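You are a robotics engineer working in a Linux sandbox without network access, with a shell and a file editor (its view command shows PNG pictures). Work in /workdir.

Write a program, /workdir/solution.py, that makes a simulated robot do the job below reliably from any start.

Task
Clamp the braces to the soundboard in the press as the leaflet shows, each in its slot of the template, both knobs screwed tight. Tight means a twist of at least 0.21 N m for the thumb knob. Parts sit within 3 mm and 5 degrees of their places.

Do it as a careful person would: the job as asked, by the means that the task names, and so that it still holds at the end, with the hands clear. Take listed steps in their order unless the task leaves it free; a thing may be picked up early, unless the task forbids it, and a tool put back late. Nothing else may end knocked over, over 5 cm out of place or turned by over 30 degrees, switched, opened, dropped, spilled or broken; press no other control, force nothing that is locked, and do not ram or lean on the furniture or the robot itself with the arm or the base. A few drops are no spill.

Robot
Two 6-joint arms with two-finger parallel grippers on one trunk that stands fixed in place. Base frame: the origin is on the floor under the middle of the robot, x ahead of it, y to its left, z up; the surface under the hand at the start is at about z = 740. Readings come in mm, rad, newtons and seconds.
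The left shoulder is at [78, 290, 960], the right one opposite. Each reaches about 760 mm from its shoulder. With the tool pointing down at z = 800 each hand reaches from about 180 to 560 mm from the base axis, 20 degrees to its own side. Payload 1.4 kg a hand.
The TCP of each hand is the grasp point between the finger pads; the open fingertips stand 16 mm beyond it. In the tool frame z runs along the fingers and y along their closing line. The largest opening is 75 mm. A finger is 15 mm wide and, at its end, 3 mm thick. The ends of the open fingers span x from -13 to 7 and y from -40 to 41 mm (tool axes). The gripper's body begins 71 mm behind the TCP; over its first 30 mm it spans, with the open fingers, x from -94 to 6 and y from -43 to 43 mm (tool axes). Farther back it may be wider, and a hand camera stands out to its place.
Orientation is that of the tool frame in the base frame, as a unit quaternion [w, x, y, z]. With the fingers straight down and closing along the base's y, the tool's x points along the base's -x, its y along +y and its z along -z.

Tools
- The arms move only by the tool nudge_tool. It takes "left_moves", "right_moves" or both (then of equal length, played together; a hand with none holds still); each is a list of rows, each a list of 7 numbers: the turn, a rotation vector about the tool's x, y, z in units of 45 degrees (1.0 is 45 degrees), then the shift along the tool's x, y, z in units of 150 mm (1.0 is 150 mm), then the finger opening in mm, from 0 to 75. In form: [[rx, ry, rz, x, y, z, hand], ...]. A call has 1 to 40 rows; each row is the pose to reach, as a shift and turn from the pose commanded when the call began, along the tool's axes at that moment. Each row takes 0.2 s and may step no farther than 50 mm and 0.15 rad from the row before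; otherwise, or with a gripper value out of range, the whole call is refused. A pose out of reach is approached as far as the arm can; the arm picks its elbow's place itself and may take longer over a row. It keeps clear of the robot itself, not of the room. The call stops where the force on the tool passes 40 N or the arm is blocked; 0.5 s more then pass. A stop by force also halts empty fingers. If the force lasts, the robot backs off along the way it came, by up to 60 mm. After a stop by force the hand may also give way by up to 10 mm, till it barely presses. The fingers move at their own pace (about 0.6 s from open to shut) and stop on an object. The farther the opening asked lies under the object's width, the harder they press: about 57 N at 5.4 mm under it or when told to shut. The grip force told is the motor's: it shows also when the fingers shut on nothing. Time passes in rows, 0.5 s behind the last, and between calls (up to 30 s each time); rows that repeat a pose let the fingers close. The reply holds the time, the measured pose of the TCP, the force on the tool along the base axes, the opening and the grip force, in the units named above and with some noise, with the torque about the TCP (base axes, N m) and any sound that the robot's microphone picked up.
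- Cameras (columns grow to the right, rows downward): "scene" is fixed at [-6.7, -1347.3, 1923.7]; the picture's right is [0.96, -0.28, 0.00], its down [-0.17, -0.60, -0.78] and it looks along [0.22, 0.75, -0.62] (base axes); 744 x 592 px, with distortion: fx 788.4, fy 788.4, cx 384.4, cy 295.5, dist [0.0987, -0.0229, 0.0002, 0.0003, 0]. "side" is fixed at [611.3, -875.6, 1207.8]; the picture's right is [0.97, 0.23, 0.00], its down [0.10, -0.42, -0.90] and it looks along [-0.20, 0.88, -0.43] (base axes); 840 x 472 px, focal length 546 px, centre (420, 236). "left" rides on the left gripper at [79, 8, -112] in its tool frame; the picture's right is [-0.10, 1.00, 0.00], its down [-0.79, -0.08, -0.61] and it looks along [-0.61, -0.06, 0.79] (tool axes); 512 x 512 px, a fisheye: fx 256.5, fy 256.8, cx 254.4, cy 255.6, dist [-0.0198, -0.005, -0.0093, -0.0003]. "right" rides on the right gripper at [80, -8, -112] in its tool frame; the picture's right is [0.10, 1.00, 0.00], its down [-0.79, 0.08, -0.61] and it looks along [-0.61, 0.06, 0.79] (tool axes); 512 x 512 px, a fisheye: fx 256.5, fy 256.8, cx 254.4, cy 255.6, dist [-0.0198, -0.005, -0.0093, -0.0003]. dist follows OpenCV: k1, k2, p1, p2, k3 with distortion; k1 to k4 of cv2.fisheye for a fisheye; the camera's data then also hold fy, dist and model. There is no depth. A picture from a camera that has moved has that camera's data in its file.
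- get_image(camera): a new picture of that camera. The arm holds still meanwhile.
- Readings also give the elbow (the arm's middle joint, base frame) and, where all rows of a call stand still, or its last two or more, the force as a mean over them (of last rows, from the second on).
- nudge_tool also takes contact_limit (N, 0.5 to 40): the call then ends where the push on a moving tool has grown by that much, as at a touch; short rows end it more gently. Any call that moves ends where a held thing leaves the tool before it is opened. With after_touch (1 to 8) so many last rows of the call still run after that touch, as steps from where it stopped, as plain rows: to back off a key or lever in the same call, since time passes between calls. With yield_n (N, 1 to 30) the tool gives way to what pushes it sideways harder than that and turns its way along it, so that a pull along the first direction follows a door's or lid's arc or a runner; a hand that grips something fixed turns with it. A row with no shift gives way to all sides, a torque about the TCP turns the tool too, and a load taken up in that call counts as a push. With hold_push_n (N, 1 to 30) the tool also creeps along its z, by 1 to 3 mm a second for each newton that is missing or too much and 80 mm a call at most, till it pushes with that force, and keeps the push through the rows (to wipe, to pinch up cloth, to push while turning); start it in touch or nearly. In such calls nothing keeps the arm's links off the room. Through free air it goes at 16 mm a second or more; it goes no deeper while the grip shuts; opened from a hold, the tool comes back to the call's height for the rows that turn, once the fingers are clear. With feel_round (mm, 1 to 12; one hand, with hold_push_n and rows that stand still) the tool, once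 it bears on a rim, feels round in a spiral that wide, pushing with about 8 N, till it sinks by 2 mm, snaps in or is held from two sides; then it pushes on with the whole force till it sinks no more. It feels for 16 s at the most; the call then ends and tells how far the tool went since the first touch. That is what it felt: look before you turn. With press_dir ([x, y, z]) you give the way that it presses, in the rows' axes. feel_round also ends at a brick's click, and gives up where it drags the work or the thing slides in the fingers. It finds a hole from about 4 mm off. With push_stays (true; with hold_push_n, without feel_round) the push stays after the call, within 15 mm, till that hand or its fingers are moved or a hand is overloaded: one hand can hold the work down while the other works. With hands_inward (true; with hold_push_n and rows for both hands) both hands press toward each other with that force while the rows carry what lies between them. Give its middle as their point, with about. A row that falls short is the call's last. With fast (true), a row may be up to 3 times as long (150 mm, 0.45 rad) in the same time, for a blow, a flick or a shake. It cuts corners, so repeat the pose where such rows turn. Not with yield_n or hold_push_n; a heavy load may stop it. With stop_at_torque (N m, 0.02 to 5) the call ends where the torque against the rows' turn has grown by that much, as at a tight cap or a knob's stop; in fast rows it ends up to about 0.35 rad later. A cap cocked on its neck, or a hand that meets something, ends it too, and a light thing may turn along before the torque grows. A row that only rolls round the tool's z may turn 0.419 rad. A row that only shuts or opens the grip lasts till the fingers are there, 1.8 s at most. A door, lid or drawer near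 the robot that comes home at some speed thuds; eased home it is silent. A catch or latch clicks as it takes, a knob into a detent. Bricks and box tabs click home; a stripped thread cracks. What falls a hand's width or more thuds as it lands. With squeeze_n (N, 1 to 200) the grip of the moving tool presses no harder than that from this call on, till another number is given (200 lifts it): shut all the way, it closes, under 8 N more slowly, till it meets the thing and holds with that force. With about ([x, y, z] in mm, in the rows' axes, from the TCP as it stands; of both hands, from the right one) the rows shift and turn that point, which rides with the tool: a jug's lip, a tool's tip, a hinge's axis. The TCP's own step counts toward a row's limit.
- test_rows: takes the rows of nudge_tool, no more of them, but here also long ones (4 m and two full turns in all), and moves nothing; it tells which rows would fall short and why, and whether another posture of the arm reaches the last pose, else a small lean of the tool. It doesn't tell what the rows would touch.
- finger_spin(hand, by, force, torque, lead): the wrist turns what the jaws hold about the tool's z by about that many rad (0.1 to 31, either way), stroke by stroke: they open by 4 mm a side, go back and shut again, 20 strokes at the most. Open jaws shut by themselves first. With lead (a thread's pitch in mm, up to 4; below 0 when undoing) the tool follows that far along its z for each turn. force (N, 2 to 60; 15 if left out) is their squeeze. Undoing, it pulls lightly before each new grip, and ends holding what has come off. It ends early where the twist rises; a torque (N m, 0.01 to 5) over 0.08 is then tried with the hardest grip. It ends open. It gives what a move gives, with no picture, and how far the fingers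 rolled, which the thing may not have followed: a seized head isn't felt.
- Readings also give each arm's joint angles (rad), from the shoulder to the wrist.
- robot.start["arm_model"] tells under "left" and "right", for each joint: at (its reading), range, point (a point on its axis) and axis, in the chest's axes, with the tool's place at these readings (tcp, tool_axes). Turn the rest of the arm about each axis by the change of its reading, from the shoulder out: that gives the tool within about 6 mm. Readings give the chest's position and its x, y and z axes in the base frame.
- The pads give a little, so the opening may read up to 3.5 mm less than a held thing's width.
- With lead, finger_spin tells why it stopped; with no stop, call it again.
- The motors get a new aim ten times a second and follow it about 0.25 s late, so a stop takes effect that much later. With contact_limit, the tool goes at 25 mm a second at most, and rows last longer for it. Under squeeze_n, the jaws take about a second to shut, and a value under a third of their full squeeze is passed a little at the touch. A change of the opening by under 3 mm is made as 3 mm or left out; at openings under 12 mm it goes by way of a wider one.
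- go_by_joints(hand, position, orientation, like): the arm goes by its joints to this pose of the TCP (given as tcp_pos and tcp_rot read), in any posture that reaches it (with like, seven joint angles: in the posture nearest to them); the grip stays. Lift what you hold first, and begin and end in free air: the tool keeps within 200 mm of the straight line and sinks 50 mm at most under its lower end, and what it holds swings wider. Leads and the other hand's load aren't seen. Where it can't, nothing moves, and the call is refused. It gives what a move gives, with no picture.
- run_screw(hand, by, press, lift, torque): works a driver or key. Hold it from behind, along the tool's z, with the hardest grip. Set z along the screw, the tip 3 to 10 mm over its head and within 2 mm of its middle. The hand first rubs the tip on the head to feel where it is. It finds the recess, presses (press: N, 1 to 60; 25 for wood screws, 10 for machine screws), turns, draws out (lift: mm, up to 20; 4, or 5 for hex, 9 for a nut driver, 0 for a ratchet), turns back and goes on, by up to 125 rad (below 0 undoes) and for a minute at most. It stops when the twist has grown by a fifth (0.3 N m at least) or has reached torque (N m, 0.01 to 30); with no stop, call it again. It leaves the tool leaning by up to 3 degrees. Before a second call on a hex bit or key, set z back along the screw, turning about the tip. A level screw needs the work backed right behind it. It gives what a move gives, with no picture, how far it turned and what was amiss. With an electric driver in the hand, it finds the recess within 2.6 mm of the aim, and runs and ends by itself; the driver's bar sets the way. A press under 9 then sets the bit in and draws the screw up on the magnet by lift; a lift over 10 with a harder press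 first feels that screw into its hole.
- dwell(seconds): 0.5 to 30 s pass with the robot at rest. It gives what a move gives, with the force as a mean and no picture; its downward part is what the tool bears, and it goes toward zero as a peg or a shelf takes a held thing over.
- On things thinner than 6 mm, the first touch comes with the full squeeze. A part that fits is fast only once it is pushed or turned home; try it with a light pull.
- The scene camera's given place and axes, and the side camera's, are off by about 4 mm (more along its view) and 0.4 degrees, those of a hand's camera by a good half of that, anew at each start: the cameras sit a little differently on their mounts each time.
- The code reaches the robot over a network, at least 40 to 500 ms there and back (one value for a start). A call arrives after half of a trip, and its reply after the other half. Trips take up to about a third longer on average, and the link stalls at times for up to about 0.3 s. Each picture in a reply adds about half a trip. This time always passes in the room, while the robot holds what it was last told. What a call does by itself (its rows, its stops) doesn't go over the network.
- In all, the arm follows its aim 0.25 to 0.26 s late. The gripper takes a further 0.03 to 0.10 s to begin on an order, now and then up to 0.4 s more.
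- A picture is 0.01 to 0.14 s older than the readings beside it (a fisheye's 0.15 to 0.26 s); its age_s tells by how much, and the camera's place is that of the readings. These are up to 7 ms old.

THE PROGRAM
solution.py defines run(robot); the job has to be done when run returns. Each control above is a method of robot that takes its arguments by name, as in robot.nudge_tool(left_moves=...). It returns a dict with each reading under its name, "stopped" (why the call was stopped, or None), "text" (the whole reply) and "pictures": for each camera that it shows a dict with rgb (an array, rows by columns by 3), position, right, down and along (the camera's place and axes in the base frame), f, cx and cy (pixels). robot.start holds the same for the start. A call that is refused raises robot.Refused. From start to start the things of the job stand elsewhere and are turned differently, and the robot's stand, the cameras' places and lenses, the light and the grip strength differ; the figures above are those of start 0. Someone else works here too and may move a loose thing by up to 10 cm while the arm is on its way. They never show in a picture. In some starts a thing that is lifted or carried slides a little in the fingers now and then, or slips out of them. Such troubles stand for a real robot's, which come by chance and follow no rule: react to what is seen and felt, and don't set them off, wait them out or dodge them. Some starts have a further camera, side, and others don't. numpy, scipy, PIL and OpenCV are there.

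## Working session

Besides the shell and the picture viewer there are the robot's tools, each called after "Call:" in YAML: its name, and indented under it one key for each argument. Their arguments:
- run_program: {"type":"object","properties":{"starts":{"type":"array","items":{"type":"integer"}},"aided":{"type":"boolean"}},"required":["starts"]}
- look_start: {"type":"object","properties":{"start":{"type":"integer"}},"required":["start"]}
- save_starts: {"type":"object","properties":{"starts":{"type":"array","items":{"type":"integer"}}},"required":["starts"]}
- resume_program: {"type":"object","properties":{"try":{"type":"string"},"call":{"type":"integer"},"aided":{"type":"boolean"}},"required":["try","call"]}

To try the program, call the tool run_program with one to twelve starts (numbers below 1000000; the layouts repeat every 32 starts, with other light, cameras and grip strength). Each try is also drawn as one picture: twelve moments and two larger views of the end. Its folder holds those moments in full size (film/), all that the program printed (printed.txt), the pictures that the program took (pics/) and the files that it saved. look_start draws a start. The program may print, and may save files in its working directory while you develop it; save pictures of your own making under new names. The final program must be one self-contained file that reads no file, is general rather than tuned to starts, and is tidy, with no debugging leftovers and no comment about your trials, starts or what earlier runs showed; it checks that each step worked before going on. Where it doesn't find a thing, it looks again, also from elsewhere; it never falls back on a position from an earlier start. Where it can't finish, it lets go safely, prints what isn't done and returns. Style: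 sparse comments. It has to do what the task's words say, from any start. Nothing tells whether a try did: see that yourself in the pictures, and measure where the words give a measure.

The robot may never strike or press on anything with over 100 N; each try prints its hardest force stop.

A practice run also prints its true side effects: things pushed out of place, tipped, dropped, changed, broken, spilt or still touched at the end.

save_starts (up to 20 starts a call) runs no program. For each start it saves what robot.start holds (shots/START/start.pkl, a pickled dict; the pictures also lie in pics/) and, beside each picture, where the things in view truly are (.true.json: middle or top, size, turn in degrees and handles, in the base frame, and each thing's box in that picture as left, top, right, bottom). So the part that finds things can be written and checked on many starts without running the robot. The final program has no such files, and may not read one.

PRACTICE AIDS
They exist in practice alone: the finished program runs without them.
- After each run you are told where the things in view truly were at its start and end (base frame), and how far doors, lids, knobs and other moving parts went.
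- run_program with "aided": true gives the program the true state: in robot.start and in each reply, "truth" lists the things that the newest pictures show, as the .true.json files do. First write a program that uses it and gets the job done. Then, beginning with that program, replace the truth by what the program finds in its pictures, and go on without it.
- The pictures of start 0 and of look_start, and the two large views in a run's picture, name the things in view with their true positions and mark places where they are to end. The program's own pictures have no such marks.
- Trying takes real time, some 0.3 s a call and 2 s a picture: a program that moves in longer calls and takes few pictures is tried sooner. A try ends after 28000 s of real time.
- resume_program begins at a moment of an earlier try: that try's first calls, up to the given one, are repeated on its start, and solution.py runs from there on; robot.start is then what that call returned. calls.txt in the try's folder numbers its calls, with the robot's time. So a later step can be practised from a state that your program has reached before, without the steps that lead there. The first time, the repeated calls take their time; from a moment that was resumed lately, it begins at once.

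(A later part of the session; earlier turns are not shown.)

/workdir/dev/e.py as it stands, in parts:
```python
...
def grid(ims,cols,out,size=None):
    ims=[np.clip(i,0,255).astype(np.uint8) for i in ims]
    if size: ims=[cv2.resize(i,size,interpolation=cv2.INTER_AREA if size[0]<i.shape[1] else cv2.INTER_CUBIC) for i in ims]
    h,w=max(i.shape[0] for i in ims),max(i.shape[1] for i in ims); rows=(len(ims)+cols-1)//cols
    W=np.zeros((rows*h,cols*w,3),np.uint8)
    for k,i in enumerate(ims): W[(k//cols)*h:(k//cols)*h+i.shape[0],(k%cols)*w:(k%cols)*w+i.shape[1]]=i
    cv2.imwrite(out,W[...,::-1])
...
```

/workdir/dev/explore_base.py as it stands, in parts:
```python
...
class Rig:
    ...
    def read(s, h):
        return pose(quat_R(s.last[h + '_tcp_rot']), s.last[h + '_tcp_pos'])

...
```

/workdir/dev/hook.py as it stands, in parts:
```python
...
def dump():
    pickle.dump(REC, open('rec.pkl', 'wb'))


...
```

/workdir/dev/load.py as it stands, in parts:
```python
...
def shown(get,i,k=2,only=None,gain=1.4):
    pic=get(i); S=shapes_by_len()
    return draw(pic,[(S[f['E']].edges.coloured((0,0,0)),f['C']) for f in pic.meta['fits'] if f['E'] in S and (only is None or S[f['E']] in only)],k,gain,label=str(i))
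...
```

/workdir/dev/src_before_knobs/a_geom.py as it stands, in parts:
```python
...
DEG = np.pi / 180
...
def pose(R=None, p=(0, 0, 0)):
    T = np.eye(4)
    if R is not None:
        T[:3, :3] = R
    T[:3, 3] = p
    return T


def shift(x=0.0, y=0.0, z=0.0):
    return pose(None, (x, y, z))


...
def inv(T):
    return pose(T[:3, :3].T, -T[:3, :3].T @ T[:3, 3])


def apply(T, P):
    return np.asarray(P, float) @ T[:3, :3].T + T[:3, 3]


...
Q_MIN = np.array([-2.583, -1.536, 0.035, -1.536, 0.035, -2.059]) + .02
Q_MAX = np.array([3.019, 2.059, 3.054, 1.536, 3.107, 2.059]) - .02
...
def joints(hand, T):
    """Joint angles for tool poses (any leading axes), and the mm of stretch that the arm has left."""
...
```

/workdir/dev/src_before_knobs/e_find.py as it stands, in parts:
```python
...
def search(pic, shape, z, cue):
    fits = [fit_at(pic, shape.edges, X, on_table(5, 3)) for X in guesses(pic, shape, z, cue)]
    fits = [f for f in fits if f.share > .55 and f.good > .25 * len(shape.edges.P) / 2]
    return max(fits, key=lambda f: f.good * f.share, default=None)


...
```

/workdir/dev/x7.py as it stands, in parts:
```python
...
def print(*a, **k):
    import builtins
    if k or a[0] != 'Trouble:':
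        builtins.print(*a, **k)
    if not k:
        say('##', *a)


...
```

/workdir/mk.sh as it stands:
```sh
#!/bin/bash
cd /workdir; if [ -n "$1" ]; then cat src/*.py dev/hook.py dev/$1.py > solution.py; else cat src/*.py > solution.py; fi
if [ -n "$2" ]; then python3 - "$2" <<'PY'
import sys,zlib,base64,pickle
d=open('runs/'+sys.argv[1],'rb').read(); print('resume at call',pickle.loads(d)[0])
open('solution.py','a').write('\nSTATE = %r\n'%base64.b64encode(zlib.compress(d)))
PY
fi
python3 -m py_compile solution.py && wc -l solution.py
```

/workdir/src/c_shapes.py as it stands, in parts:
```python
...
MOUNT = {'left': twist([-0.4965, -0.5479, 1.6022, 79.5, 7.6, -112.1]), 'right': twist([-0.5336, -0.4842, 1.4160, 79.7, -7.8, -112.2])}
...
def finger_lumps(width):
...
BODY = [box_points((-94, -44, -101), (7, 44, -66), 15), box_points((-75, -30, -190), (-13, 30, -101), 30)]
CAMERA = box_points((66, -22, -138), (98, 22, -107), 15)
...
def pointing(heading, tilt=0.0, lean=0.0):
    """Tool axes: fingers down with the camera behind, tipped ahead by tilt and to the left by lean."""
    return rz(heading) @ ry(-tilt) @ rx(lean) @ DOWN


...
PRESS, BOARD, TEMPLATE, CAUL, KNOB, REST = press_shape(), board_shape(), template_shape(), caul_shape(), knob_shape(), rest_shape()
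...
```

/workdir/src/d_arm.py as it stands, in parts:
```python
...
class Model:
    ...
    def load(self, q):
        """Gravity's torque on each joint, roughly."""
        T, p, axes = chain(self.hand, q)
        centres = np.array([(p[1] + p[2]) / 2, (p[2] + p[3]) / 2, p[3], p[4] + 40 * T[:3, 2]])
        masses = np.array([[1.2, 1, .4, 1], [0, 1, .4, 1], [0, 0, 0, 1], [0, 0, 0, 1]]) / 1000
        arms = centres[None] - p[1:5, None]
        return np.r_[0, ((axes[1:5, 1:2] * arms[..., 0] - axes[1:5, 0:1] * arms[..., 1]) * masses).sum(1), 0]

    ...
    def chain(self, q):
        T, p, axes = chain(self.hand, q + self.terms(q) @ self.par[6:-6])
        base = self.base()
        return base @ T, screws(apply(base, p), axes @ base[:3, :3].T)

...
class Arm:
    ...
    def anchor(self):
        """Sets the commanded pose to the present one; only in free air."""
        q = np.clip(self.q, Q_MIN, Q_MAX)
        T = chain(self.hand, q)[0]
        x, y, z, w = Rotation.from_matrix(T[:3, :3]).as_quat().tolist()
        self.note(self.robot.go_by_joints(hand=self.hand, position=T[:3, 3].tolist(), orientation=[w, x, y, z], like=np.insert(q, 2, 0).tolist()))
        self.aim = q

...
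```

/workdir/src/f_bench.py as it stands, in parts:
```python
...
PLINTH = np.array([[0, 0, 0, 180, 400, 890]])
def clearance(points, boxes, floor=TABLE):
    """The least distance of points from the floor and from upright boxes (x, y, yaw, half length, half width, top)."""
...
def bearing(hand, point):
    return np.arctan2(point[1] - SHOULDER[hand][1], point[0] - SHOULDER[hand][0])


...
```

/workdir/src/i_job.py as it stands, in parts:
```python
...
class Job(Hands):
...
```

```bash
cd /workdir && cat src/i_job.py; cat dev/hook.py dev/x7.py dev/tr.sh; cat dev/load.py
```

```text
# The job

HALF_TURN = flat(yaw=np.pi)
CUES = {BOARD: wooden, TEMPLATE: orange, CAUL: wooden}


class Job(Hands):

    def __init__(self, robot):
        super().__init__(robot)
        self.plates, self.scanned, self.work = {}, set(), None

    def nearer(self, point):
        return self.arm('left' if point[1] > 0 else 'right')

    def survey(self):
        x, y = self.press.X[:2, 3]
        for hand, shape in (('right', TEMPLATE), ('left', BOARD)):
            if shape not in self.plates:
                places = [(x + ahead, y + SIDE[hand] * aside) for aside in (280, 420) for ahead in (-70, -200, 50)]
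                pic, fit = self.find(self.arm(hand), shape, TABLE + 24, CUES[shape], places)
                self.learn(pic, fit, TABLE + 24)
                self.plates[shape] = Thing(shape, levelled(fit.X, TABLE + 24))
                self.things += [self.plates[shape], Thing(REST, levelled(fit.X, TABLE))]
        pic, fit = self.find(self.nearer((x, y)), CAUL, TABLE, wooden, [(x - 185, y), (x - 185, y + 80), (x - 185, y - 80)])
        self.plates[CAUL] = Thing(CAUL, levelled(fit.X, TABLE))
        self.things.append(self.plates[CAUL])

    def look_for(self, name, count):
        """Scans new places till so many of these parts are known; while none is, it scans them all again from other sides."""
        side = 1 if name == KNOB.name else -1
        places = [(x, y * side) for y in (250, 500, 50, -250, -500) for x in (330, 500, 670)[::1 if y % 100 else -1]]
        for turn in (0, 45, -45):
            for place in places:
                if sum(t.trust > .58 for t in self.loose(name)) < count and place not in self.scanned:
                    self.scan(self.nearer(place), place, turn=turn)
                    self.scanned.add(place)
            if self.loose(name):
                return
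            self.scanned, count = set(), 1
        raise Trouble(f'no {name} is to be seen')

    def inspect(self, thing):
        """Takes a close look at a small part; gives it as it is now seen."""
        self.work = thing
        self.things.remove(thing)
        for turn in (0, 40):
            near = [t for t in self.scan(self.nearer(thing.X[:3, 3]), thing.X[:3, 3], 200, 0, turn) if t.shape.name == thing.shape.name]
            if near:
                return min(near, key=lambda t: apart(t.X, thing.X))
        raise Trouble(f'the {thing.shape.name} is not where it was')

    def choose(self, name, count, targets):
        """The loose part of this name that is handiest for the targets."""
        def cost(thing):
            move = best_move(self.models, thing.shape.grasps, thing.X, targets, self.boxes([thing]), 20, 1.0)
            return (move.cost if move else 20) + 5 * (thing.trust < .58) + 30 * (thing.shape in LYING.values())

        astray = [t for t in self.loose(name) if self.on_press(t)]
        if astray:
            return astray[0]
        self.look_for(name, count - sum(t.shape.name == name for t in self.stack))
        return self.inspect(min(self.loose(name), key=cost))

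    def on_press(self, thing):
        return thing.X[2, 3] > TABLE + 15 and (np.abs((inv(self.press.X) @ thing.X)[:2, 3]) < (170, 100)).all()

    def fetch(self, thing, targets, rise):
        """Takes a thing by a grasp that suits one of the targets, putting it down on the way where that helps."""
        self.work = thing
        for stops in range(4):
            args = self.models, thing.shape.grasps, thing.X
            move = direct = best_move(*args, targets, self.boxes([thing]), rise, 1.0)
            if not direct or direct.cost > 3 + 2 * stops:
                spots = [thing.X @ shift(-30)] if thing.shape is BOARD else self.spots(thing) if thing.shape in SMALL else []
                detour = spots and best_detour(*args, spots, targets, self.boxes([thing]), rise)
                if detour and (not direct or detour.cost + 1 + 2 * stops < direct.cost):
                    move = detour
            if not move:
                break
            arm = self.arm(move.hand)
            if not self.on_press(thing):
                thing.origin = thing.X
            self.take(arm, thing, move.grasp)
            if move is direct:
                return arm, move.to
            self.put(arm, move.to)
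        raise Trouble(f'the {thing.shape.name} cannot be reached')

    def lay_plate(self, shape, z):
        thing, home = self.plates[shape], self.press.X @ shift(z=z)
        targets = [home] + [home @ HALF_TURN] * (shape is CAUL)
        X = min(targets, key=lambda T: abs(yaw_of(inv(T) @ thing.X)))
        off = apply(inv(X) @ thing.X, HOLES) - HOLES
        if np.abs(off[:, :2]).max() < 3 and off[:, 2].max() + z < STUD_TOP - 5:
            move = best_move(self.models, shape.grasps, thing.X, [X], self.boxes([thing]), 10, 1.0)
            if not move:
                raise Trouble(f'the {shape.name} cannot be reached')
            arm = self.arm(move.hand)
            self.take(arm, thing, move.grasp, 0)
            press = self.over(arm, self.press)
        else:
            arm, X = self.fetch(thing, targets, STUD_TOP + 8 - z)
            press = self.onto_studs(arm, inv(home) @ X)
        turn = inv(home) @ X
        self.slide_down(arm, turn, press, z + thing.grasp.proud)
        self.let_go(arm, X, 9)
        if self.proud(arm, thing, self.press, shift(z=z) @ turn, (0, SHANK_TOP - z)).max() > 3.5:
            raise Trouble(f'the {shape.name} hangs on the studs')
        self.settled(thing, X)

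    def settled(self, thing, X):
        thing.X, self.work = X, None
        self.stack.append(thing)

    def set_brace(self, name, slot):
        template = self.plates[TEMPLATE]
        targets = [template.X @ slot, template.X @ slot @ HALF_TURN]
        thing = self.choose(name, len(SLOTS[name]), targets)
        if thing.shape is not UPRIGHT[name]:
            raise Trouble(f'the {name} lies on its side')
        arm, X = self.fetch(thing, targets, 20)
        place = inv(template.X) @ X
        self.insert(arm, template, place, TEMPLATE.top)
        self.let_go(arm, X, 8)
        if self.proud(arm, thing, template, place, (0, 4)).max() > 2.2:
            raise Trouble(f'the {name} is not down in its slot')
        self.settled(thing, X)

    def start_knob(self, x):
        targets = [self.press.X @ flat(x, 0, THREAD_TOP, yaw) for yaw in np.arange(0, 360, 15) * DEG]
        middle = (self.press.X[0, 3] - 190, 0)
        if middle not in self.scanned:
            self.scan(self.arm('left'), middle)
            self.scanned.add(middle)
        thing = self.choose(KNOB.name, 2, targets)
        arm, X = self.fetch(thing, targets, 20)
        place = inv(self.press.X) @ X
        self.insert(arm, self.press, place, STUD_TOP - THREAD_TOP)
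        self.let_go(arm, X, 10)
        if self.proud(arm, thing, self.press, place, (0,)).mean() > 6:
            raise Trouble('the knob is not on its stud')
        thing.turns, thing.idle, thing.tight = 0, [.08], False
        self.settled(thing, X)

    def tighten(self, x):
        """Screws the knob on this stud down, stroke by stroke, till the twist tells that it is tight."""
        place = shift(x, 0, CAUL_TOP)
        knob = min(self.stack, key=lambda t: apart(t.X, self.press.X @ place))
        seat = (self.press.X @ place)[:3, 3]
        hand, grasp, start, end = best_sweep(self.models, seat, self.boxes([knob, self.press]))
        arm = self.arm(hand)
        arm.opening = grasp.opening
        self.travel(arm, arm.model.solve(shift(z=30) @ flat(*seat, start) @ grasp.G))
        seat = (self.base_in(arm.look(), self.press) @ place)[:3, 3]
        ready = flat(*seat, start) @ grasp.G
        arm.follow(arm.line(ready), .3)
        squeeze = 22
        while True:
            arm.settle(ready, 1.5, tries=2)
            arm.grip(0, squeeze_n=squeeze)
            if not 25 < arm.width < 35:
                raise Trouble('the fingers missed the knob')
            knob.turns += (start - end) / (2 * np.pi)
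            step = 4 * DEG if knob.tight else 15 * DEG if knob.turns > 5.1 else start - end
            most = self.turn_knob(arm, seat, grasp, start, end, step, knob.idle)
            knob.tight = most > .17
            if most >= TIGHT:
                break
            if knob.turns > 14:
                raise Trouble('the knob does not get tight')
            squeeze = min(squeeze + 6 * knob.tight, 50)
        arm.rise(30)
        if self.proud(arm, knob, self.press, place, (0,)).mean() > 3:
            raise Trouble('the knob is tight before it is down')

    def find_again(self, thing):
        """Looks for a thing around the place where it was last."""
        point = thing.X[:3, 3]
        if thing.shape in SMALL:
            if self.on_press(thing) and thing in self.things:
                return
            self.things = [t for t in self.things if t is not thing]
            self.scan(self.nearer(point), point)
            return
        if thing not in self.things:
            self.things.append(thing)
        loose = spread(np.array([3, 3, 2]), np.array([4, 4, 8]))
        for step in ((0, 0), (-70, 0), (0, 90), (0, -90), (70, 0)):
            pic = self.view(self.nearer(point), np.r_[point[:2] + step, TABLE + 24], 340, 10)
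            starts = [thing.X] + [X for z in (TABLE, TABLE + 24) for X in guesses(pic, thing.shape, z, CUES[thing.shape], 3)]
            fits = [fit_at(pic, thing.shape.edges, X, loose) for X in starts]
            fit = max(fits, key=lambda f: f.good * f.share)
            if fit.share > .55 and fit.good > len(thing.shape.edges.P) / 8:
                thing.X = fit.X
                return
        raise Trouble(f'the {thing.shape.name} is not to be seen')

    def free_hand(self):
        """Lifts the hand clear and puts down what it still holds."""
        arm = self.arms[self.busy]
        if arm.held and not arm.holds():
            arm.held.X, arm.held = arm.tool() @ arm.held.X, None
        if not arm.held:
            arm.grip(max(arm.opening, arm.width + 8))
        arm.rise(45)
        arm.anchor()
        if arm.held:
            self.put(arm, arm.held.origin)

    def recover(self):
        self.free_hand()
        if self.work:
            self.find_again(self.work)
            self.work = None

    def steps(self):
        yield 'finding the press', self.find_press, ()
        yield 'finding the plates', self.survey, ()
        yield 'the soundboard', self.lay_plate, (BOARD, 0)
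        yield 'the template', self.lay_plate, (TEMPLATE, BOARD.top)
        for name, slots in SLOTS.items():
            for k, slot in enumerate(slots, 1):
                yield f'{name} {k}', self.set_brace, (name, slot)
        yield 'the caul', self.lay_plate, (CAUL, 18)
        for words, x in (('left', STUD), ('right', -STUD)):
            yield f'putting on the {words} knob', self.start_knob, (x,)
        for words, x in (('tightening the left', STUD), ('tightening the right', -STUD), ('rechecking the left', STUD)):
            yield f'{words} knob', self.tighten, (x,)

    def attempt(self, step, args, refused):
        for trial in range(6):
            try:
                if trial:
                    self.recover()
                step(*args)
                return True
            except (Trouble, refused) as trouble:
                print('Trouble:', trouble)
        return False

    def withdraw(self):
        self.free_hand()
        self.park(self.arms[self.busy])


def run(robot):
    job = Job(robot)
    steps = list(job.steps())
    while steps and job.attempt(*steps[0][1:], robot.Refused):
        steps.pop(0)
    job.attempt(job.withdraw, (), robot.Refused)
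    print('Not done: ' + ', '.join(words for words, _, _ in steps) if steps else 'The braces are clamped and both knobs are tight.')


import pickle, time, os, copy, traceback
np.set_printoptions(precision=2, suppress=True, linewidth=170)
REC = {'pics': [], 'calls': [], 'notes': []}
_look, _note = Arm.look, Arm.note
NOW = {'t': 0.0, 'call': 0, 'reply': None}


def say(*a):
    with open('log.txt', 'a') as f:
        print(f"[{NOW['t']:.0f}s c{NOW['call']} p{len(REC['pics']) - 1}]", *a, file=f)


def look_(self):
    pic = _look(self)
    REC['pics'].append(dict(hand=self.hand, q=pic.q, T=pic.T, cov=pic.cov, width=self.width, mount=self.model.mount, eye=self.model.eye(),
                            f=pic.f, c=pic.c, k=pic.k, t=NOW['t'], call=NOW['call'], fits=[], truth=NOW.get('truth')))
    pic.rec = REC['pics'][-1]
    return pic


def note_(self, reply):
    _note(self, reply)
    NOW['t'], NOW['reply'] = reply['t'], reply
    REC['calls'].append((self.hand, reply['t'], self.q.copy(), getattr(self, 'aim', self.q).copy(), self.width, reply[self.hand + '_force'], reply[self.hand + '_ft_torque'], NOW['call'], self.model.tool(self.q)))
    for line in reply.get('text', '').split('\n'):
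        if 'sound' in line or 'heard' in line:
            say(line)


Arm.look, Arm.note = look_, note_
_fit = Fit.__init__


def fit_(self, pic, E, guess, cov, reach=None):
    _fit(self, pic, E, guess, cov, reach)
    if hasattr(pic, 'rec'):
        pic.rec['fits'].append(dict(E=len(E.P), top=round(float(E.P[:, 2].max()), 1), guess=guess, cov=cov, C=self.C, good=self.good, share=self.share))


Fit.__init__ = fit_


class Counted:
    def __init__(self, robot):
        self.robot, self.start, self.Refused = robot, robot.start, robot.Refused

    def __getattr__(self, name):
        f = getattr(self.robot, name)

        def call(**kw):
            r = f(**kw)
            NOW['call'] += 1
            if 'truth' in r:
                NOW['truth'] = r['truth']
            return r
        return call


def dump():
    pickle.dump(REC, open('rec.pkl', 'wb'))


def freeze(o, memo):
    if isinstance(o, Shape):
        return ('@shape', o.name, o.top)
    if isinstance(o, Counted):
        return ('@robot',)
    if isinstance(o, (list, tuple)):
        return type(o)(freeze(v, memo) for v in o)
    if isinstance(o, dict):
        return {freeze(k, memo): freeze(v, memo) for k, v in o.items()}
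    if type(o).__name__ in globals() and hasattr(o, '__dict__'):
        if id(o) in memo:
            return ('@ref', id(o))
        memo.add(id(o))
        return ('@obj', id(o), type(o).__name__, freeze(o.__dict__, memo))
    return o


def thaw(o, memo, robot):
    if isinstance(o, tuple) and o and isinstance(o[0], str) and o[0][:1] == '@':
        if o[0] == '@shape':
            return next(s for s in [v for v in globals().values() if isinstance(v, Shape)] + [*UPRIGHT.values(), *LYING.values()] if (s.name, s.top) == o[1:])
        if o[0] == '@robot':
            return robot
        if o[0] == '@ref':
            return memo[o[1]]
        memo[o[1]] = new = object.__new__(globals()[o[2]])
        new.__dict__.update(thaw(o[3], memo, robot))
        return new
    if isinstance(o, (list, tuple)):
        return type(o)(thaw(v, memo, robot) for v in o)
    if isinstance(o, dict):
        return {thaw(k, memo, robot): thaw(v, memo, robot) for k, v in o.items()}
    return o


def checkpoint(b, name):
    pickle.dump((NOW['call'], freeze(b, set())), open(f'ck_{name}.pkl', 'wb'))
    pass


def restored(robot, cls):
    robot = Counted(robot)
    if 'STATE' not in globals():
        return cls(robot), True
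    import base64, zlib
    NOW['call'], state = pickle.loads(zlib.decompress(base64.b64decode(STATE)))
    b = thaw(state, {}, robot)
    b.__class__ = cls
    return b, False


_send = Arm.send
REC['sends'] = []


def send_(self, aims, pace=1.0, **options):
    before, aim = self.q.copy(), self.aim.copy()
    try:
        return _send(self, aims, pace, **options)
    finally:
        r = NOW['reply']
        REC['sends'].append(dict(hand=self.hand, q0=before, aim0=aim, aims=np.clip(aims, Q_MIN, Q_MAX), q=self.q.copy(), pace=pace, call=NOW['call'], t=NOW['t'],
                                 held=self.held.shape.name if self.held else None, F=r[self.hand + '_force'], M=r[self.hand + '_ft_torque'], opt=options))


Arm.send = send_


def traced(cls, name, after):
    f = getattr(cls, name)

    def g(self, *a, **k):
        c = NOW['call']
        r = f(self, *a, **k)
        after(self, r, NOW['call'] - c, *a, **k)
        return r
    setattr(cls, name, g)


def _heights(self, r, n, arm, level, keys):
    say('   keys', (apply(inv(level) @ arm.tool() @ arm.held.X, keys) - keys).ravel(), 'shares', [round(f['share'], 2) for f in REC['pics'][-1]['fits']])


traced(Hands, 'heights', _heights)
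traced(Arm, 'mend', lambda self, r, n, measure, within, tries: within < .6 and say('   mend', n, measure()[0]))
traced(Hands, 'take', lambda self, r, n, arm, thing, grasp: say('took', thing.shape.name, arm.hand, 'tilt', grasp.tilt, apply(grasp.G, [2, 0, 14]), 'span', round(grasp.span, 1), 'width', round(arm.width, 1), 'calls', n))

traced(Bench, 'scan', lambda self, r, n, arm, point, *a, **k: say('scan', np.round(point[:2]), [f"{t.shape.name[:4]}{t.shape.top}@{t.X[0, 3]:.0f},{t.X[1, 3]:.0f} {t.trust:.2f}" for t in r]))

_rub = Hands.rub


def rub_(self, arm, seat, offsets, enough):
    out = []
    for o in offsets:
        r = _rub(self, arm, seat, [o], enough)
        out.append(str((inv(seat) @ arm.tool() @ arm.held.X)[:3, 3].round(1)))
        if r:
            break
    say('   rub', r, *out)
    return r


Hands.rub = rub_


def truth_of(name):
    return [(np.round(t['centre']).astype(int).tolist(), round(t['yaw']), round(t['tilt'])) for t in NOW.get('truth') or [] if name in t['name'] and 'rest' not in t['name']]


traced(Hands, 'proud', lambda self, r, n, arm, thing, *a: say('proud', thing.shape.name, r, [round(f['share'], 2) for f in REC['pics'][-1]['fits']], [t for t in truth_of(thing.shape.name) if t[0][2] > 758]))
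traced(Hands, 'turn_knob', lambda self, r, n, arm, seat, grasp, start, end, step, idle: say('   stroke', arm.hand, grasp.tilt, round(start / DEG), round(end / DEG), f'most {r:.2f} idle {np.median(idle):.2f} calls {n}'))
traced(Job, 'find_again', lambda self, r, n, thing: say('again', thing.shape.name, untwist(thing.X), truth_of(thing.shape.name)))


def print(*a, **k):
    import builtins
    if k or a[0] != 'Trouble:':
        builtins.print(*a, **k)
    if not k:
        say('##', *a)


def run(robot):
    b, fresh = restored(robot, Job)
    for key, value in dict(scanned=set(), work=None, idle={}, done=0).items():
        b.__dict__.setdefault(key, value)
    for t in b.things:
        t.__dict__.setdefault('origin', t.X)
    b.done = globals().get('FIRST', b.done)
    steps = list(b.steps())[:globals().get('LAST', 99)]
    t0 = time.time()
    try:
        while b.done < len(steps) and b.attempt(*steps[b.done][1:], robot.Refused):
            b.done += 1
            say('done', steps[b.done - 1][0], f'real {time.time() - t0:.0f}')
            checkpoint(b, str(b.done))
        b.attempt(b.withdraw, (), robot.Refused)
        print('left:', [s[0] for s in steps[b.done:]][:1], f'real {time.time() - t0:.0f}')
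    except Exception:
        say(traceback.format_exc()[-900:])
        print('crash')
    finally:
        dump()
#!/bin/bash
# troubles of a run, with repeats folded
for d in /workdir/runs/$1_start*; do echo "== $(basename $d) $(grep -c . $d/log.txt) lines"; grep -E "##|Error|File" $d/log.txt | sed -e 's/## Trouble: //' -e 's/; the commanded pose.*//' -e 's/the \(left\|right\) arm was stopped: //' | awk '{k=$0; sub(/^\[[^]]*\] /,"",k); if(k==last){n++} else {if(n)printf " (+%d)",n; if(NR>1)printf "\n"; printf "  %s",substr($0,1,150); n=0}; last=k} END{if(n)printf " (+%d)",n; printf "\n"}'; done
exec(open('/workdir/dev/e.py').read().replace('__file__','"/workdir/dev/e.py"'))
def load(run):
    R=pickle.load(open(f'/workdir/runs/{run}/rec.pkl','rb'))
    files=[f for f in sorted(glob.glob(f'/workdir/runs/{run}/pics/*.png'),key=lambda f:int(os.path.basename(f).split('_')[0])) if not os.path.basename(f).startswith('000') and ('left' in f or 'right' in f)]
    def get(i):
        m=R['pics'][i]
        f=files[i-len(R['pics'])]
        pic=Picture(dict(rgb=cv2.imread(f)[...,::-1],f=m['f'][0],fy=m['f'][1],cx=m['c'][0],cy=m['c'][1],dist=m['k']))
        pic.T,pic.cov,pic.q,pic.hand,pic.meta=m['T'],m['cov'],m['q'],m['hand'],m
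        return pic.without(pic.shadow(finger_lumps(m['width'])+BODY,inv(m['mount']),2))
    return R,get
def truth(start):
    out={}
    for f in glob.glob(f'/workdir/shots/{start%32}/pics/*.true.json'):
        d=json.load(open(f))
        for t in (d['things'] if isinstance(d,dict) and 'things' in d else d):
            out[json.dumps({k:v for k,v in t.items() if 'box' not in k},sort_keys=True)]=t
    return list(out.values())
def crop(pic,items,uv,half=40,k=3,gain=1.5,label='',mask=False):
    im=draw(pic,items,k,gain,mask); im=np.pad(im,((half*k,half*k),(half*k,half*k),(0,0)))
    x,y=(np.clip(511-np.round(uv),0,511)*k).astype(int); im=im[y:y+2*half*k,x:x+2*half*k].copy()
    cv2.putText(im,label,(2,12),0,.42,(255,255,0),1)
    return im
def shapes_by_len():
    return {len(s.edges.P):s for s in [PRESS,BOARD,TEMPLATE,CAUL,KNOB,*LYING.values(),*UPRIGHT.values()]}
def shown(get,i,k=2,only=None,gain=1.4):
    pic=get(i); S=shapes_by_len()
    return draw(pic,[(S[f['E']].edges.coloured((0,0,0)),f['C']) for f in pic.meta['fits'] if f['E'] in S and (only is None or S[f['E']] in only)],k,gain,label=str(i))
def calls(R,a,b,X=None):
    for c in R['calls']:
        if a<=c[7]<=b:
            T=c[8] if X is None else inv(X)@c[8]
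            print(c[7],f'{c[1]:.1f}',apply(T,[2,0,14]).round(1),f'w{c[4]:.1f}','F',np.array(c[5]),'M',np.array(c[6]),'lag',((c[3]-c[2])/DEG).round(1))
def held_view(run,ids,half=60,k=4,both=False):
    R,get=load(run); S=shapes_by_len(); out=[]
    for i in ids:
        pic=get(i); F=pic.meta['fits']
        items=[(S[f['E']].edges.coloured((0,0,0)),f['C']) for f in F]
        out.append(crop(pic,items if both else items[:1],pic.lens(F[0]['C'][None,:3,3])[0],half,k,1.4,f'{run[4:]} {i}'))
    return out
```

```bash
cd /workdir && ls dev && cat dev/e.py && sed -n 1,60p dev/lay.py && python3 - <<'E'
import json,glob
d=json.load(open(glob.glob('shots/5/pics/*scene.true.json')[0]))
for t in (d['things'] if isinstance(d,dict) else d): print({k:v for k,v in t.items() if 'box' not in k})
E
```

```text
armdata.pkl
d.py
det.py
dett.py
e.py
ex1.py
ex2.py
ex3.py
ex4.py
explore_base.py
hook.py
kin.py
lay.py
load.py
masks75.pkl
mount.pkl
parts_ba.pkl
pfit.py
plot.py
press_ba.pkl
src_before_knobs
tr.sh
vis.py
x1.py
x2.py
x3.py
x4.py
x5.py
x6.py
x7.py
import os,pickle,glob,json,time,copy
_root=os.path.dirname(os.path.dirname(os.path.abspath(__file__)))
for _f in sorted(glob.glob(_root+'/src/*.py')): exec(compile(open(_f).read(),_f,'exec'))
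exec(open(_root+'/dev/plot.py').read())
np.set_printoptions(precision=2,suppress=True,linewidth=170)
def grid(ims,cols,out,size=None):
    ims=[np.clip(i,0,255).astype(np.uint8) for i in ims]
    if size: ims=[cv2.resize(i,size,interpolation=cv2.INTER_AREA if size[0]<i.shape[1] else cv2.INTER_CUBIC) for i in ims]
    h,w=max(i.shape[0] for i in ims),max(i.shape[1] for i in ims); rows=(len(ims)+cols-1)//cols
    W=np.zeros((rows*h,cols*w,3),np.uint8)
    for k,i in enumerate(ims): W[(k//cols)*h:(k//cols)*h+i.shape[0],(k%cols)*w:(k%cols)*w+i.shape[1]]=i
    cv2.imwrite(out,W[...,::-1])
def draw(pic,items,k=2,gain=1.4,mask=False,label=''):
    im=pic.img*gain
    if mask: im=im*(.6+.4*pic.free[...,None])+(1-pic.free[...,None])*[0,0,50]
    im=cv2.resize(np.clip(im,0,255).astype(np.uint8),None,fx=k,fy=k,interpolation=cv2.INTER_CUBIC)
    for E,C in items:
        idx,uv,n,J=locate(pic,E,C)
        if not len(idx): continue
        off,st=find_edges(pic,uv,n,E.w[idx],E.kind[idx]==2,2)
        for p,o,f in zip(uv,off,st>3):
            cv2.circle(im,tuple(int(round(v*4)) for v in (p+.5)*k-.5),3,(0,255,0) if f and abs(o)<.8 else (255,0,255),-1,cv2.LINE_AA,2)
    im=im[::-1,::-1].copy()
    if label: cv2.putText(im,label,(5,18),0,.55,(255,255,0),2)
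    return im
exec(open('/workdir/dev/load.py').read())
def layout(s):
    L={}
    for t in truth(s): L.setdefault(t['name'],{})[tuple(t['centre'])]=t
    L={k:list(v.values()) for k,v in L.items()}
    P={4:(585,40),7:(485,-60),8:(585,-10),9:(535,40),16:(535,-10),13:(585,-10)}
    p=L['press base'][0]['centre'][:2] if 'press base' in L else P[s%32]
    out={'press':flat(*p,764,90*DEG)}
    for k,n in (('spruce soundboard','board'),('orange template','template')):
        t=L[k][0]; out[n]=flat(*t['centre'][:2],764,(t['yaw']+180)*DEG)
    t=L['clear caul'][0]; out['caul']=flat(*t['centre'][:2],740,t['yaw']*DEG)
    out['small']=[(k,flat(*t['centre'][:2],t['foot_top_z'][0],t['yaw']*DEG),t['tilt']) for k in ('cross brace','fan brace','tail block','thumb knob') for t in L[k]]
    t=L['brace holder'][0]; out['holder']=flat(*t['centre'][:2],740,(t['yaw']+90)*DEG)
    return out
{'name': 'spruce soundboard', 'centre': [540.0, 373.0, 765.0], 'size': [288.0, 170.0, 2.0], 'yaw': 179.0, 'tilt': 0, 'foot_top_z': [764.0, 766.0]}
{'name': 'orange template', 'centre': [464.0, -202.0, 767.0], 'size': [288.0, 119.0, 7.0], 'yaw': -180.0, 'tilt': 0, 'foot_top_z': [764.0, 771.0]}
{'name': 'cross brace', 'centre': [420.0, -296.0, 748.0], 'size': [88.0, 9.0, 16.0], 'yaw': 6.0, 'tilt': 0, 'foot_top_z': [740.0, 756.0]}
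{'name': 'cross brace', 'centre': [557.0, -489.0, 748.0], 'size': [88.0, 9.0, 16.0], 'yaw': -129.0, 'tilt': 0, 'foot_top_z': [740.0, 756.0]}
{'name': 'tail block', 'centre': [712.0, -337.0, 748.0], 'size': [40.0, 16.0, 16.0], 'yaw': 11.0, 'tilt': 0, 'foot_top_z': [740.0, 756.0]}
{'name': 'fan brace', 'centre': [650.0, -159.0, 748.0], 'size': [68.0, 7.0, 16.0], 'yaw': -88.0, 'tilt': 0, 'foot_top_z': [740.0, 756.0]}
{'name': 'fan brace', 'centre': [549.0, -413.0, 743.0], 'size': [68.0, 7.0, 16.0], 'yaw': 14.0, 'tilt': 90, 'foot_top_z': [740.0, 747.0]}
{'name': 'fan brace', 'centre': [392.0, -448.0, 748.0], 'size': [68.0, 7.0, 16.0], 'yaw': 170.0, 'tilt': 0, 'foot_top_z': [740.0, 756.0]}
{'name': 'clear caul', 'centre': [358.0, 38.0, 757.0], 'size': [320.0, 100.0, 34.0], 'yaw': -94.0, 'tilt': 0, 'foot_top_z': [740.0, 774.0]}
{'name': 'thumb knob', 'centre': [317.0, 381.0, 748.0], 'size': [31.0, 31.0, 17.0], 'yaw': -120.0, 'tilt': 0, 'foot_top_z': [740.0, 757.0]}
{'name': 'thumb knob', 'centre': [345.0, 264.0, 748.0], 'size': [31.0, 31.0, 17.0], 'yaw': 141.0, 'tilt': 0, 'foot_top_z': [740.0, 757.0]}
{'name': 'press base', 'centre': [535.0, 40.0, 774.0], 'size': [328.0, 184.0, 69.0], 'yaw': -90.0, 'tilt': 0, 'foot_top_z': [740.0, 809.0]}
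{'name': 'brace holder', 'centre': [454.0, -352.0, 743.0], 'size': [80.0, 298.0, 7.0], 'yaw': -90.0, 'tilt': 0, 'foot_top_z': [740.0, 747.0]}
{'name': 'template rest', 'centre': [449.0, -201.0, 752.0], 'size': [80.0, 164.0, 24.0], 'yaw': -90.0, 'tilt': 0, 'foot_top_z': [740.0, 764.0]}
{'name': 'soundboard rest', 'centre': [525.0, 373.0, 752.0], 'size': [80.0, 164.0, 24.0], 'yaw': -91.0, 'tilt': 0, 'foot_top_z': [740.0, 764.0]}
```

```bash
cd /workdir && cat > dev/x8.py <<'E'


def run(robot):
    b = Job(robot)
    arm = b.arms['right']
    arm.anchor()
    rng = np.random.default_rng(0)
    out = []
    back = inv(chain('right', arm.aim)[0])
    while len(out) < 500:
        p = np.array([rng.uniform(150, 290), rng.uniform(-520, 120), rng.choice([755, 755, 790, 850, 900])])
        T = pose(pointing(rng.uniform(-130, 130) * DEG, rng.uniform(-35, 35) * DEG), p)
        q, spare = joints('right', T)
        if spare < 5 or (q < Q_MIN + .03).any() or (q > Q_MAX - .03).any():
            continue
        rows = []
        for qq in np.linspace(arm.aim, joints('right', shift(120, 0, 100) @ T)[0], 4)[1:]:
            rows.append(back @ chain('right', qq)[0])
        rows += [back @ shift(z=100) @ T, back @ T]
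        rows = [[*(x[:3] / (45 * DEG)).tolist(), *(x[3:] / 150).tolist(), 30.0] for x in map(untwist, rows)]
        try:
            r = robot.test_rows(right_moves=rows)
            out.append((T, q, r['text']))
        except robot.Refused as e:
            out.append((T, q, 'refused ' + str(e)))
    pickle.dump(out, open('tests.pkl', 'wb'))
E
./mk.sh x8
```

```text
1866 solution.py
```

Call:
run_program:
  starts: [0]

```text
start 0: the program ran to its end; ended at 83 s after 501 calls; force stops 0; side effects: none; picture: runs/023_start0/film.png
truly, at the start (base frame, mm): spruce soundboard middle [378.0, 399.0, 765.0], turned 180.0 degrees; orange template middle [404.0, -168.0, 767.0], turned 180.0 degrees; cross brace middle [244.0, -252.0, 748.0], turned 46.0 degrees; cross brace middle [316.0, -332.0, 752.0], turned 2.0 degrees; tail block middle [695.0, -229.0, 748.0], turned -65.0 degrees; fan brace middle [594.0, -402.0, 748.0], turned -176.0 degrees; fan brace middle [488.0, -389.0, 748.0], turned -176.0 degrees; fan brace middle [611.0, -182.0, 748.0], turned 98.0 degrees; clear caul middle [306.0, 104.0, 757.0], turned -91.0 degrees; thumb knob middle [599.0, 425.0, 748.0], turned -78.0 degrees; thumb knob middle [520.0, 573.0, 748.0], turned 87.0 degrees; press base middle [485.0, 90.0, 774.0], turned -90.0 degrees; brace holder middle [410.0, -309.0, 743.0], turned -88.0 degrees; soundboard rest middle [363.0, 399.0, 752.0], turned -90.0 degrees; template rest middle [389.0, -168.0, 752.0], turned -90.0 degrees
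truly, at the end (base frame, mm): spruce soundboard middle [378.0, 399.0, 765.0], turned 180.0 degrees; orange template middle [404.0, -168.0, 767.0], turned 180.0 degrees; cross brace middle [244.0, -252.0, 748.0], turned 46.0 degrees; cross brace middle [316.0, -332.0, 752.0], turned 2.0 degrees; tail block middle [695.0, -229.0, 748.0], turned -65.0 degrees; fan brace middle [594.0, -402.0, 748.0], turned -176.0 degrees; fan brace middle [488.0, -389.0, 748.0], turned -176.0 degrees; fan brace middle [611.0, -182.0, 748.0], turned 98.0 degrees; clear caul middle [306.0, 104.0, 757.0], turned -91.0 degrees; thumb knob middle [599.0, 425.0, 748.0], turned -78.0 degrees; thumb knob middle [520.0, 573.0, 748.0], turned 87.0 degrees; press base middle [485.0, 90.0, 774.0], turned -90.0 degrees; brace holder middle [410.0, -309.0, 743.0], turned -88.0 degrees; soundboard rest middle [363.0, 399.0, 752.0], turned -90.0 degrees; template rest middle [389.0, -168.0, 752.0], turned -90.0 degrees
```

```bash
cd /workdir && cat > /tmp/a.py <<'E'
exec(open('/workdir/dev/load.py').read())
import re,collections
O=pickle.load(open('runs/023_start0/tests.pkl','rb'))
c=collections.Counter(re.sub(r'[-\d.]+','#',t)[:200] for _,_,t in O)
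for k,v in c.most_common(6): print(v,k)
E
python3 /tmp/a.py
```

```text
212 every row is in reach
59 right hand would fall short: row # (row #: the arm would meet the robot's body; short by # mm and # rad; no clear posture reaches the last pose from here; it does with the tool turned by [#, #, #] rad
38 right hand would fall short: row # (row #: the arm would meet the robot's body; short by # mm and # rad; no clear posture reaches the last pose from here)
35 right hand would fall short: row #, # (row #: the arm would meet the robot's body; short by # mm and # rad; no clear posture reaches the last pose from here)
21 right hand would fall short: row #, #, # (row #: joint # at its end (# is at the shoulder); short by # mm and # rad; another posture of the arm reaches the last pose)
20 right hand would fall short: row #, #, # (row #: the arm would meet the other arm; short by # mm and # rad; no clear posture reaches the last pose from here; it does with the tool turned by [#, #, #] 
```

```bash
cd /workdir && cat > /tmp/a.py <<'E'
exec(open('/workdir/dev/load.py').read())
import re,collections
O=pickle.load(open('runs/023_start0/tests.pkl','rb'))
D=[]
for T,q,t in O:
    if 'every row' in t: D.append((T,q,0))
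    elif re.search(r"short: row (4, )?5 \(row \d: the arm would meet the robot's body",t): D.append((T,q,1))
print(len(D),sum(d[2] for d in D))
y=np.array([d[2] for d in D])
F=np.vstack(finger_lumps(30)); B=np.vstack(BODY)
M=[]
for T,q,_ in D:
    P=chain('right',q)[1]
    M.append([clearance(apply(T,X),PLINTH,0) for X in (F,B,CAMERA)]+[clearance(P[3:5],PLINTH,0),T[0,3],T[1,3],T[2,3]])
M=np.array(M)
m=M[:,:3].min(1)
for a in range(-30,90,10):
    k=(m>=a)&(m<a+10); print(a,k.sum(),y[k].sum())
print('failing with margin'); print(M[(y==1)&(m>5)].round())
print('passing without'); print(M[(y==0)&(m<-5)].round()[:20])
E
python3 /tmp/a.py
```

```text
366 154
-30 26 24
-20 25 16
-10 43 17
0 34 7
10 29 3
20 21 2
30 24 0
40 22 1
50 28 0
60 11 0
70 9 0
80 7 0
failing with margin
[[  21.   31.   63.  149.  171. -442.  850.]
 [   8.   68.   71.  180.  194. -279.  900.]
 [  20.   12.  132.   94.  188. -473.  755.]
 [  20.   54.  137.  163.  228. -236.  900.]
 [  17.   11.   41.  104.  162. -467.  755.]
 [  51.   46.   73.  109.  150. -493.  755.]
 [  27.   27.   18.  133.  236. -340.  850.]]
passing without
[[  35.   33.   -8.  116.  239. -202.  755.]
 [  -7.   68.   71.  180.  156.  -65.  900.]
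 [  32.   36.  -14.  119.  228. -272.  755.]
 [ -11.   24.   53.  134.  192. -171.  850.]
 [  62.   55.  -19.  115.  280. -253.  755.]
 [  -7.   69.   76.  181.  154.  -94.  900.]
 [  -7.   74.   98.  182.  176.  -19.  900.]
 [ -13.   17.  -11.  102.  179. -119.  755.]
 [  53.   43.  -10.  118.  282. -168.  790.]
 [  13.   37.   -7.  120.  205. -280.  755.]
 [  -6.   70.   87.  182.  191.  -56.  900.]
 [  40.   49.  -19.  114.  171. -449.  755.]
 [  40.   35.  -15.  103.  259. -233.  755.]
 [  -7.   66.   61.  178.  176.   47.  900.]
 [  -6.   52.  130.  166.  189. -170.  900.]
 [  21.   38.  -13.  111.  211. -413.  755.]
 [  14.   12.   -6.  127.  246. -130.  850.]
 [  -8.    2.   17.   94.  184. -204.  790.]
 [  42.   40.   -8.  132.  281. -109.  850.]
 [  71.   62.  -22.  123.  279. -365.  790.]]
```

```bash
cd /workdir && cat >> /tmp/a.py <<'E'
from scipy.optimize import differential_evolution as de
WR=np.array([[-44,0,-166.]])
H=[np.vstack([apply(T,np.vstack([F[::3],B])),]) for T,q,_ in D]
Cm=[apply(T,CAMERA) for T,q,_ in D]
H=np.array(H); Cm=np.array(Cm)
def gap(P,b):
    o=np.stack([P[...,0]-b[0],np.abs(P[...,1])-b[1],P[...,2]-b[2]])
    return (np.linalg.norm(np.maximum(o,0),axis=0)+np.minimum(o.max(0),0)).min(1)
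def g(x):
    return np.minimum(np.minimum(gap(H,x[:3]),gap(H,x[3:6])),np.minimum(gap(Cm,x[:3]),gap(Cm,x[3:6]))+x[6])
def loss(x):
    return np.log1p(np.exp(np.clip(g(x)*(2*y-1)/3,-30,30))).sum()
r=de(loss,[(100,260),(200,520),(760,1000),(50,260),(0,520),(800,1300),(-20,50)],seed=1,maxiter=60,popsize=10,polish=False)
print(r.x,r.fun); G=g(r.x)
print(np.sort(G[y==1])[-12:].round(),np.sort(G[y==0])[:12].round())
E
python3 /tmp/a.py | tail -2
```

```text
[100.89 495.61 976.15 178.28 431.86 877.59  15.92] 53.378380952939935
[ 0.  1.  2.  2.  3.  3.  3.  5.  5.  6. 10. 30.] [-11.  -7.  -6.  -5.  -5.  -3.  -2.   0.   0.   1.   1.   1.]
```

View /workdir/start0/pics/000_scene.png

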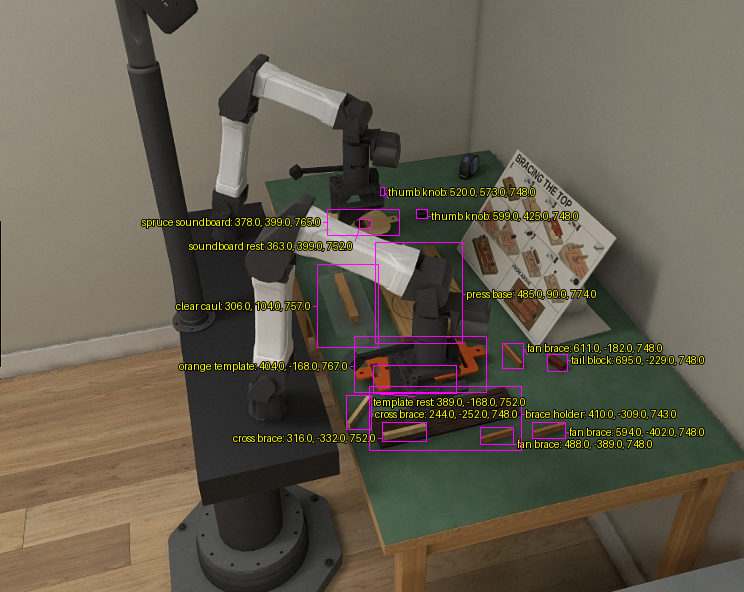

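```bash
cd /workdir && cat > /tmp/a.py <<'E'
exec(open('/workdir/dev/load.py').read())
for hand,point in (('right',np.array([237,-64,748.])),('right',np.array([222,-381,748.])),('right',np.array([200,-300,748.]))):
  heading=bearing(hand,point)
  for angle in (-20,-10,0,10,20):
    R = pointing(heading, angle * DEG, 0)
    T = pose(R, point - R @ (MOUNT[hand][:3, 3] + 200 * np.array([-.17, 0, .985])))
    q, spare = joints(hand, T)
    print(angle,T[:3,3].round(),(q/DEG).round(),round(spare),[round(clearance(apply(T,P),PLINTH)) for P in (np.vstack(finger_lumps(75)),np.vstack(BODY),CAMERA)])
E
python3 /tmp/a.py; grep -B3 -m2 "reach" runs/022_start2/log.txt | cut -c1-220;  grep -B3 -m1 "reach" runs/022_start7/log.txt | cut -c1-220
```

```text
-20 [274.  -2. 812.] [54. 60. 60. 80. 90.  1.] 42 [52, 68, 71]
-10 [267. -12. 824.] [54. 45. 81. 64. 90.  1.] 86 [40, 54, 60]
0 [258. -23. 833.] [54. 32. 98. 50. 90.  1.] 134 [25, 40, 50]
10 [249. -35. 839.] [ 54.  19. 114.  36.  90.   1.] 185 [11, 26, 38]
20 [239. -48. 843.] [ 55.   8. 129.  23.  91.   1.] 239 [-2, 14, 20]
-20 [ 290. -406.  812.] [-25.  36. 105.  59.  90.   1.] 154 [56, 102, 75]
-10 [ 279. -401.  824.] [-25.  23. 117.  50.  90.   1.] 197 [67, 93, 59]
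0 [ 266. -394.  833.] [-25.  10. 129.  41.  90.   2.] 241 [68, 68, 50]
10 [ 253. -388.  839.] [-25.  -4. 141.  33.  90.   2.] 287 [43, 43, 38]
20 [ 238. -380.  843.] [-24. -19. 152.  26.  91.   2.] 333 [19, 19, 20]
-20 [ 272. -292.  812.] [  1.  29. 117.  54.  90.   1.] 194 [56, 102, 67]
-10 [ 260. -292.  824.] [  2.  16. 128.  46.  90.   2.] 236 [67, 84, 56]
0 [ 246. -292.  833.] [  2.   2. 139.  40.  90.   2.] 278 [59, 59, 50]
10 [ 230. -292.  839.] [  2. -14. 149.  34.  90.   2.] 320 [34, 35, 38]
20 [ 214. -292.  843.] [  3. -31. 159.  33.  91.   3.] 361 [9, 14, 20]
[169s c96 p30] done the template real 149
[174s c98 p31] scan [ 330 -250] ['cros16@234,-66 0.83', 'fan 16@501,-526 0.75', 'fan 16@423,-457 0.71', 'tail16@284,-469 0.61']
[176s c100 p32] scan [ 500 -250] ['cros16@623,-288 0.81', 'fan 16@483,-298 0.83']
[180s c101 p32] ## Trouble: the right arm was stopped: out of reach
[188s c106 p33] scan [234. -66.] ['cros16@232,-64 0.85']
[188s c106 p33] again cross brace [ -0.     0.     1.64 233.55 -65.55 739.5 ] [([622, -290, 748], 20, 0), ([237, -64, 748], 93, 0)]
[191s c107 p33] ## Trouble: the right arm was stopped: out of reach
[456s c302 p79] proud fan brace [ 0.55 -0.25] [0.92, 0.8, 0.78, 0.74, 0.72] [([520, -106, 774], -84, 0)]
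[456s c302 p79] done fan brace 1 real 437
[459s c304 p80] scan [ 222. -353.] ['fan 16@223,-354 0.79']
[462s c305 p80] ## Trouble: the right arm was stopped: out of reach
```

```bash
cd /workdir && grep -h "proud caul" runs/0*/log.txt | cut -c1-200; grep -h "took caul" runs/0*/log.txt | cut -c1-120; grep -l "done the caul" runs/0*/log.txt; awk '/took caul/,/done the caul/' runs/022_start7/log.txt | cut -c1-170 | head -30
```

```text
[1833s c1116 p237] proud caul [1.5  1.46] [0.99, 0.89, 0.89, 0.89, 0.62] [([535, -60, 799], -90, 0)]
[806s c509 p125] proud caul [1.23 3.02] [0.98, 0.79, 0.67, 0.73, 0.45] [([486, -61, 799], -90, 0)]
[682s c373 p1] took caul left tilt 15 [ 0.    0.   17.23] span 22 width 21.8 calls 10
[1194s c687 p143] took caul right tilt 40 [ 0.    0.   18.75] span 22 width 21.8 calls 10
[1564s c934 p193] took caul right tilt 40 [ 0.    0.   18.75] span 22 width 21.8 calls 10
[775s c487 p118] took caul right tilt 20 [ 0.    0.   17.59] span 22 width 21.8 calls 9
runs/022_start19/log.txt
runs/022_start7/log.txt
[775s c487 p118] took caul right tilt 20 [ 0.    0.   17.59] span 22 width 21.8 calls 9
[786s c495 p119]    mend 6 [ 0.05  0.08 -0.55  0.22 -0.26  0.  ]
[788s c497 p120]    mend 1 [ 0.3   0.24 -0.15  0.23 -0.09  0.  ]
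[788s c498 p121]    keys [ 0.2  -0.52  2.79  0.2   0.23  0.89] shares [0.92, 0.99]
[790s c500 p122]    keys [ 0.03  0.23 -3.63  0.04  0.43 -4.84] shares [0.92, 1.0]
[793s c502 p123]    keys [ 0.99 -0.3  26.27  0.99 -0.17 26.14] shares [0.91, 1.0]
[800s c504 p124]    keys [-0.08 -0.97 19.89 -0.08 -1.2  18.47] shares [0.87, 0.98]
[806s c509 p125] proud caul [1.23 3.02] [0.98, 0.79, 0.67, 0.73, 0.45] [([486, -61, 799], -90, 0)]
[806s c509 p125] done the caul real 858
```

```bash
cd /workdir && cat > /tmp/a.py <<'E'
exec(open('/workdir/dev/load.py').read())
ims=[]
for run,ids in (('022_start7',(119,121,125)),('022_start19',(150,152,237))):
    R,get=load(run)
    for i in ids: ims.append(shown(get,i,1,[CAUL,PRESS]))
grid(ims,3,'v1.png')
E
python3 /tmp/a.py
```

```text
(no output)
```

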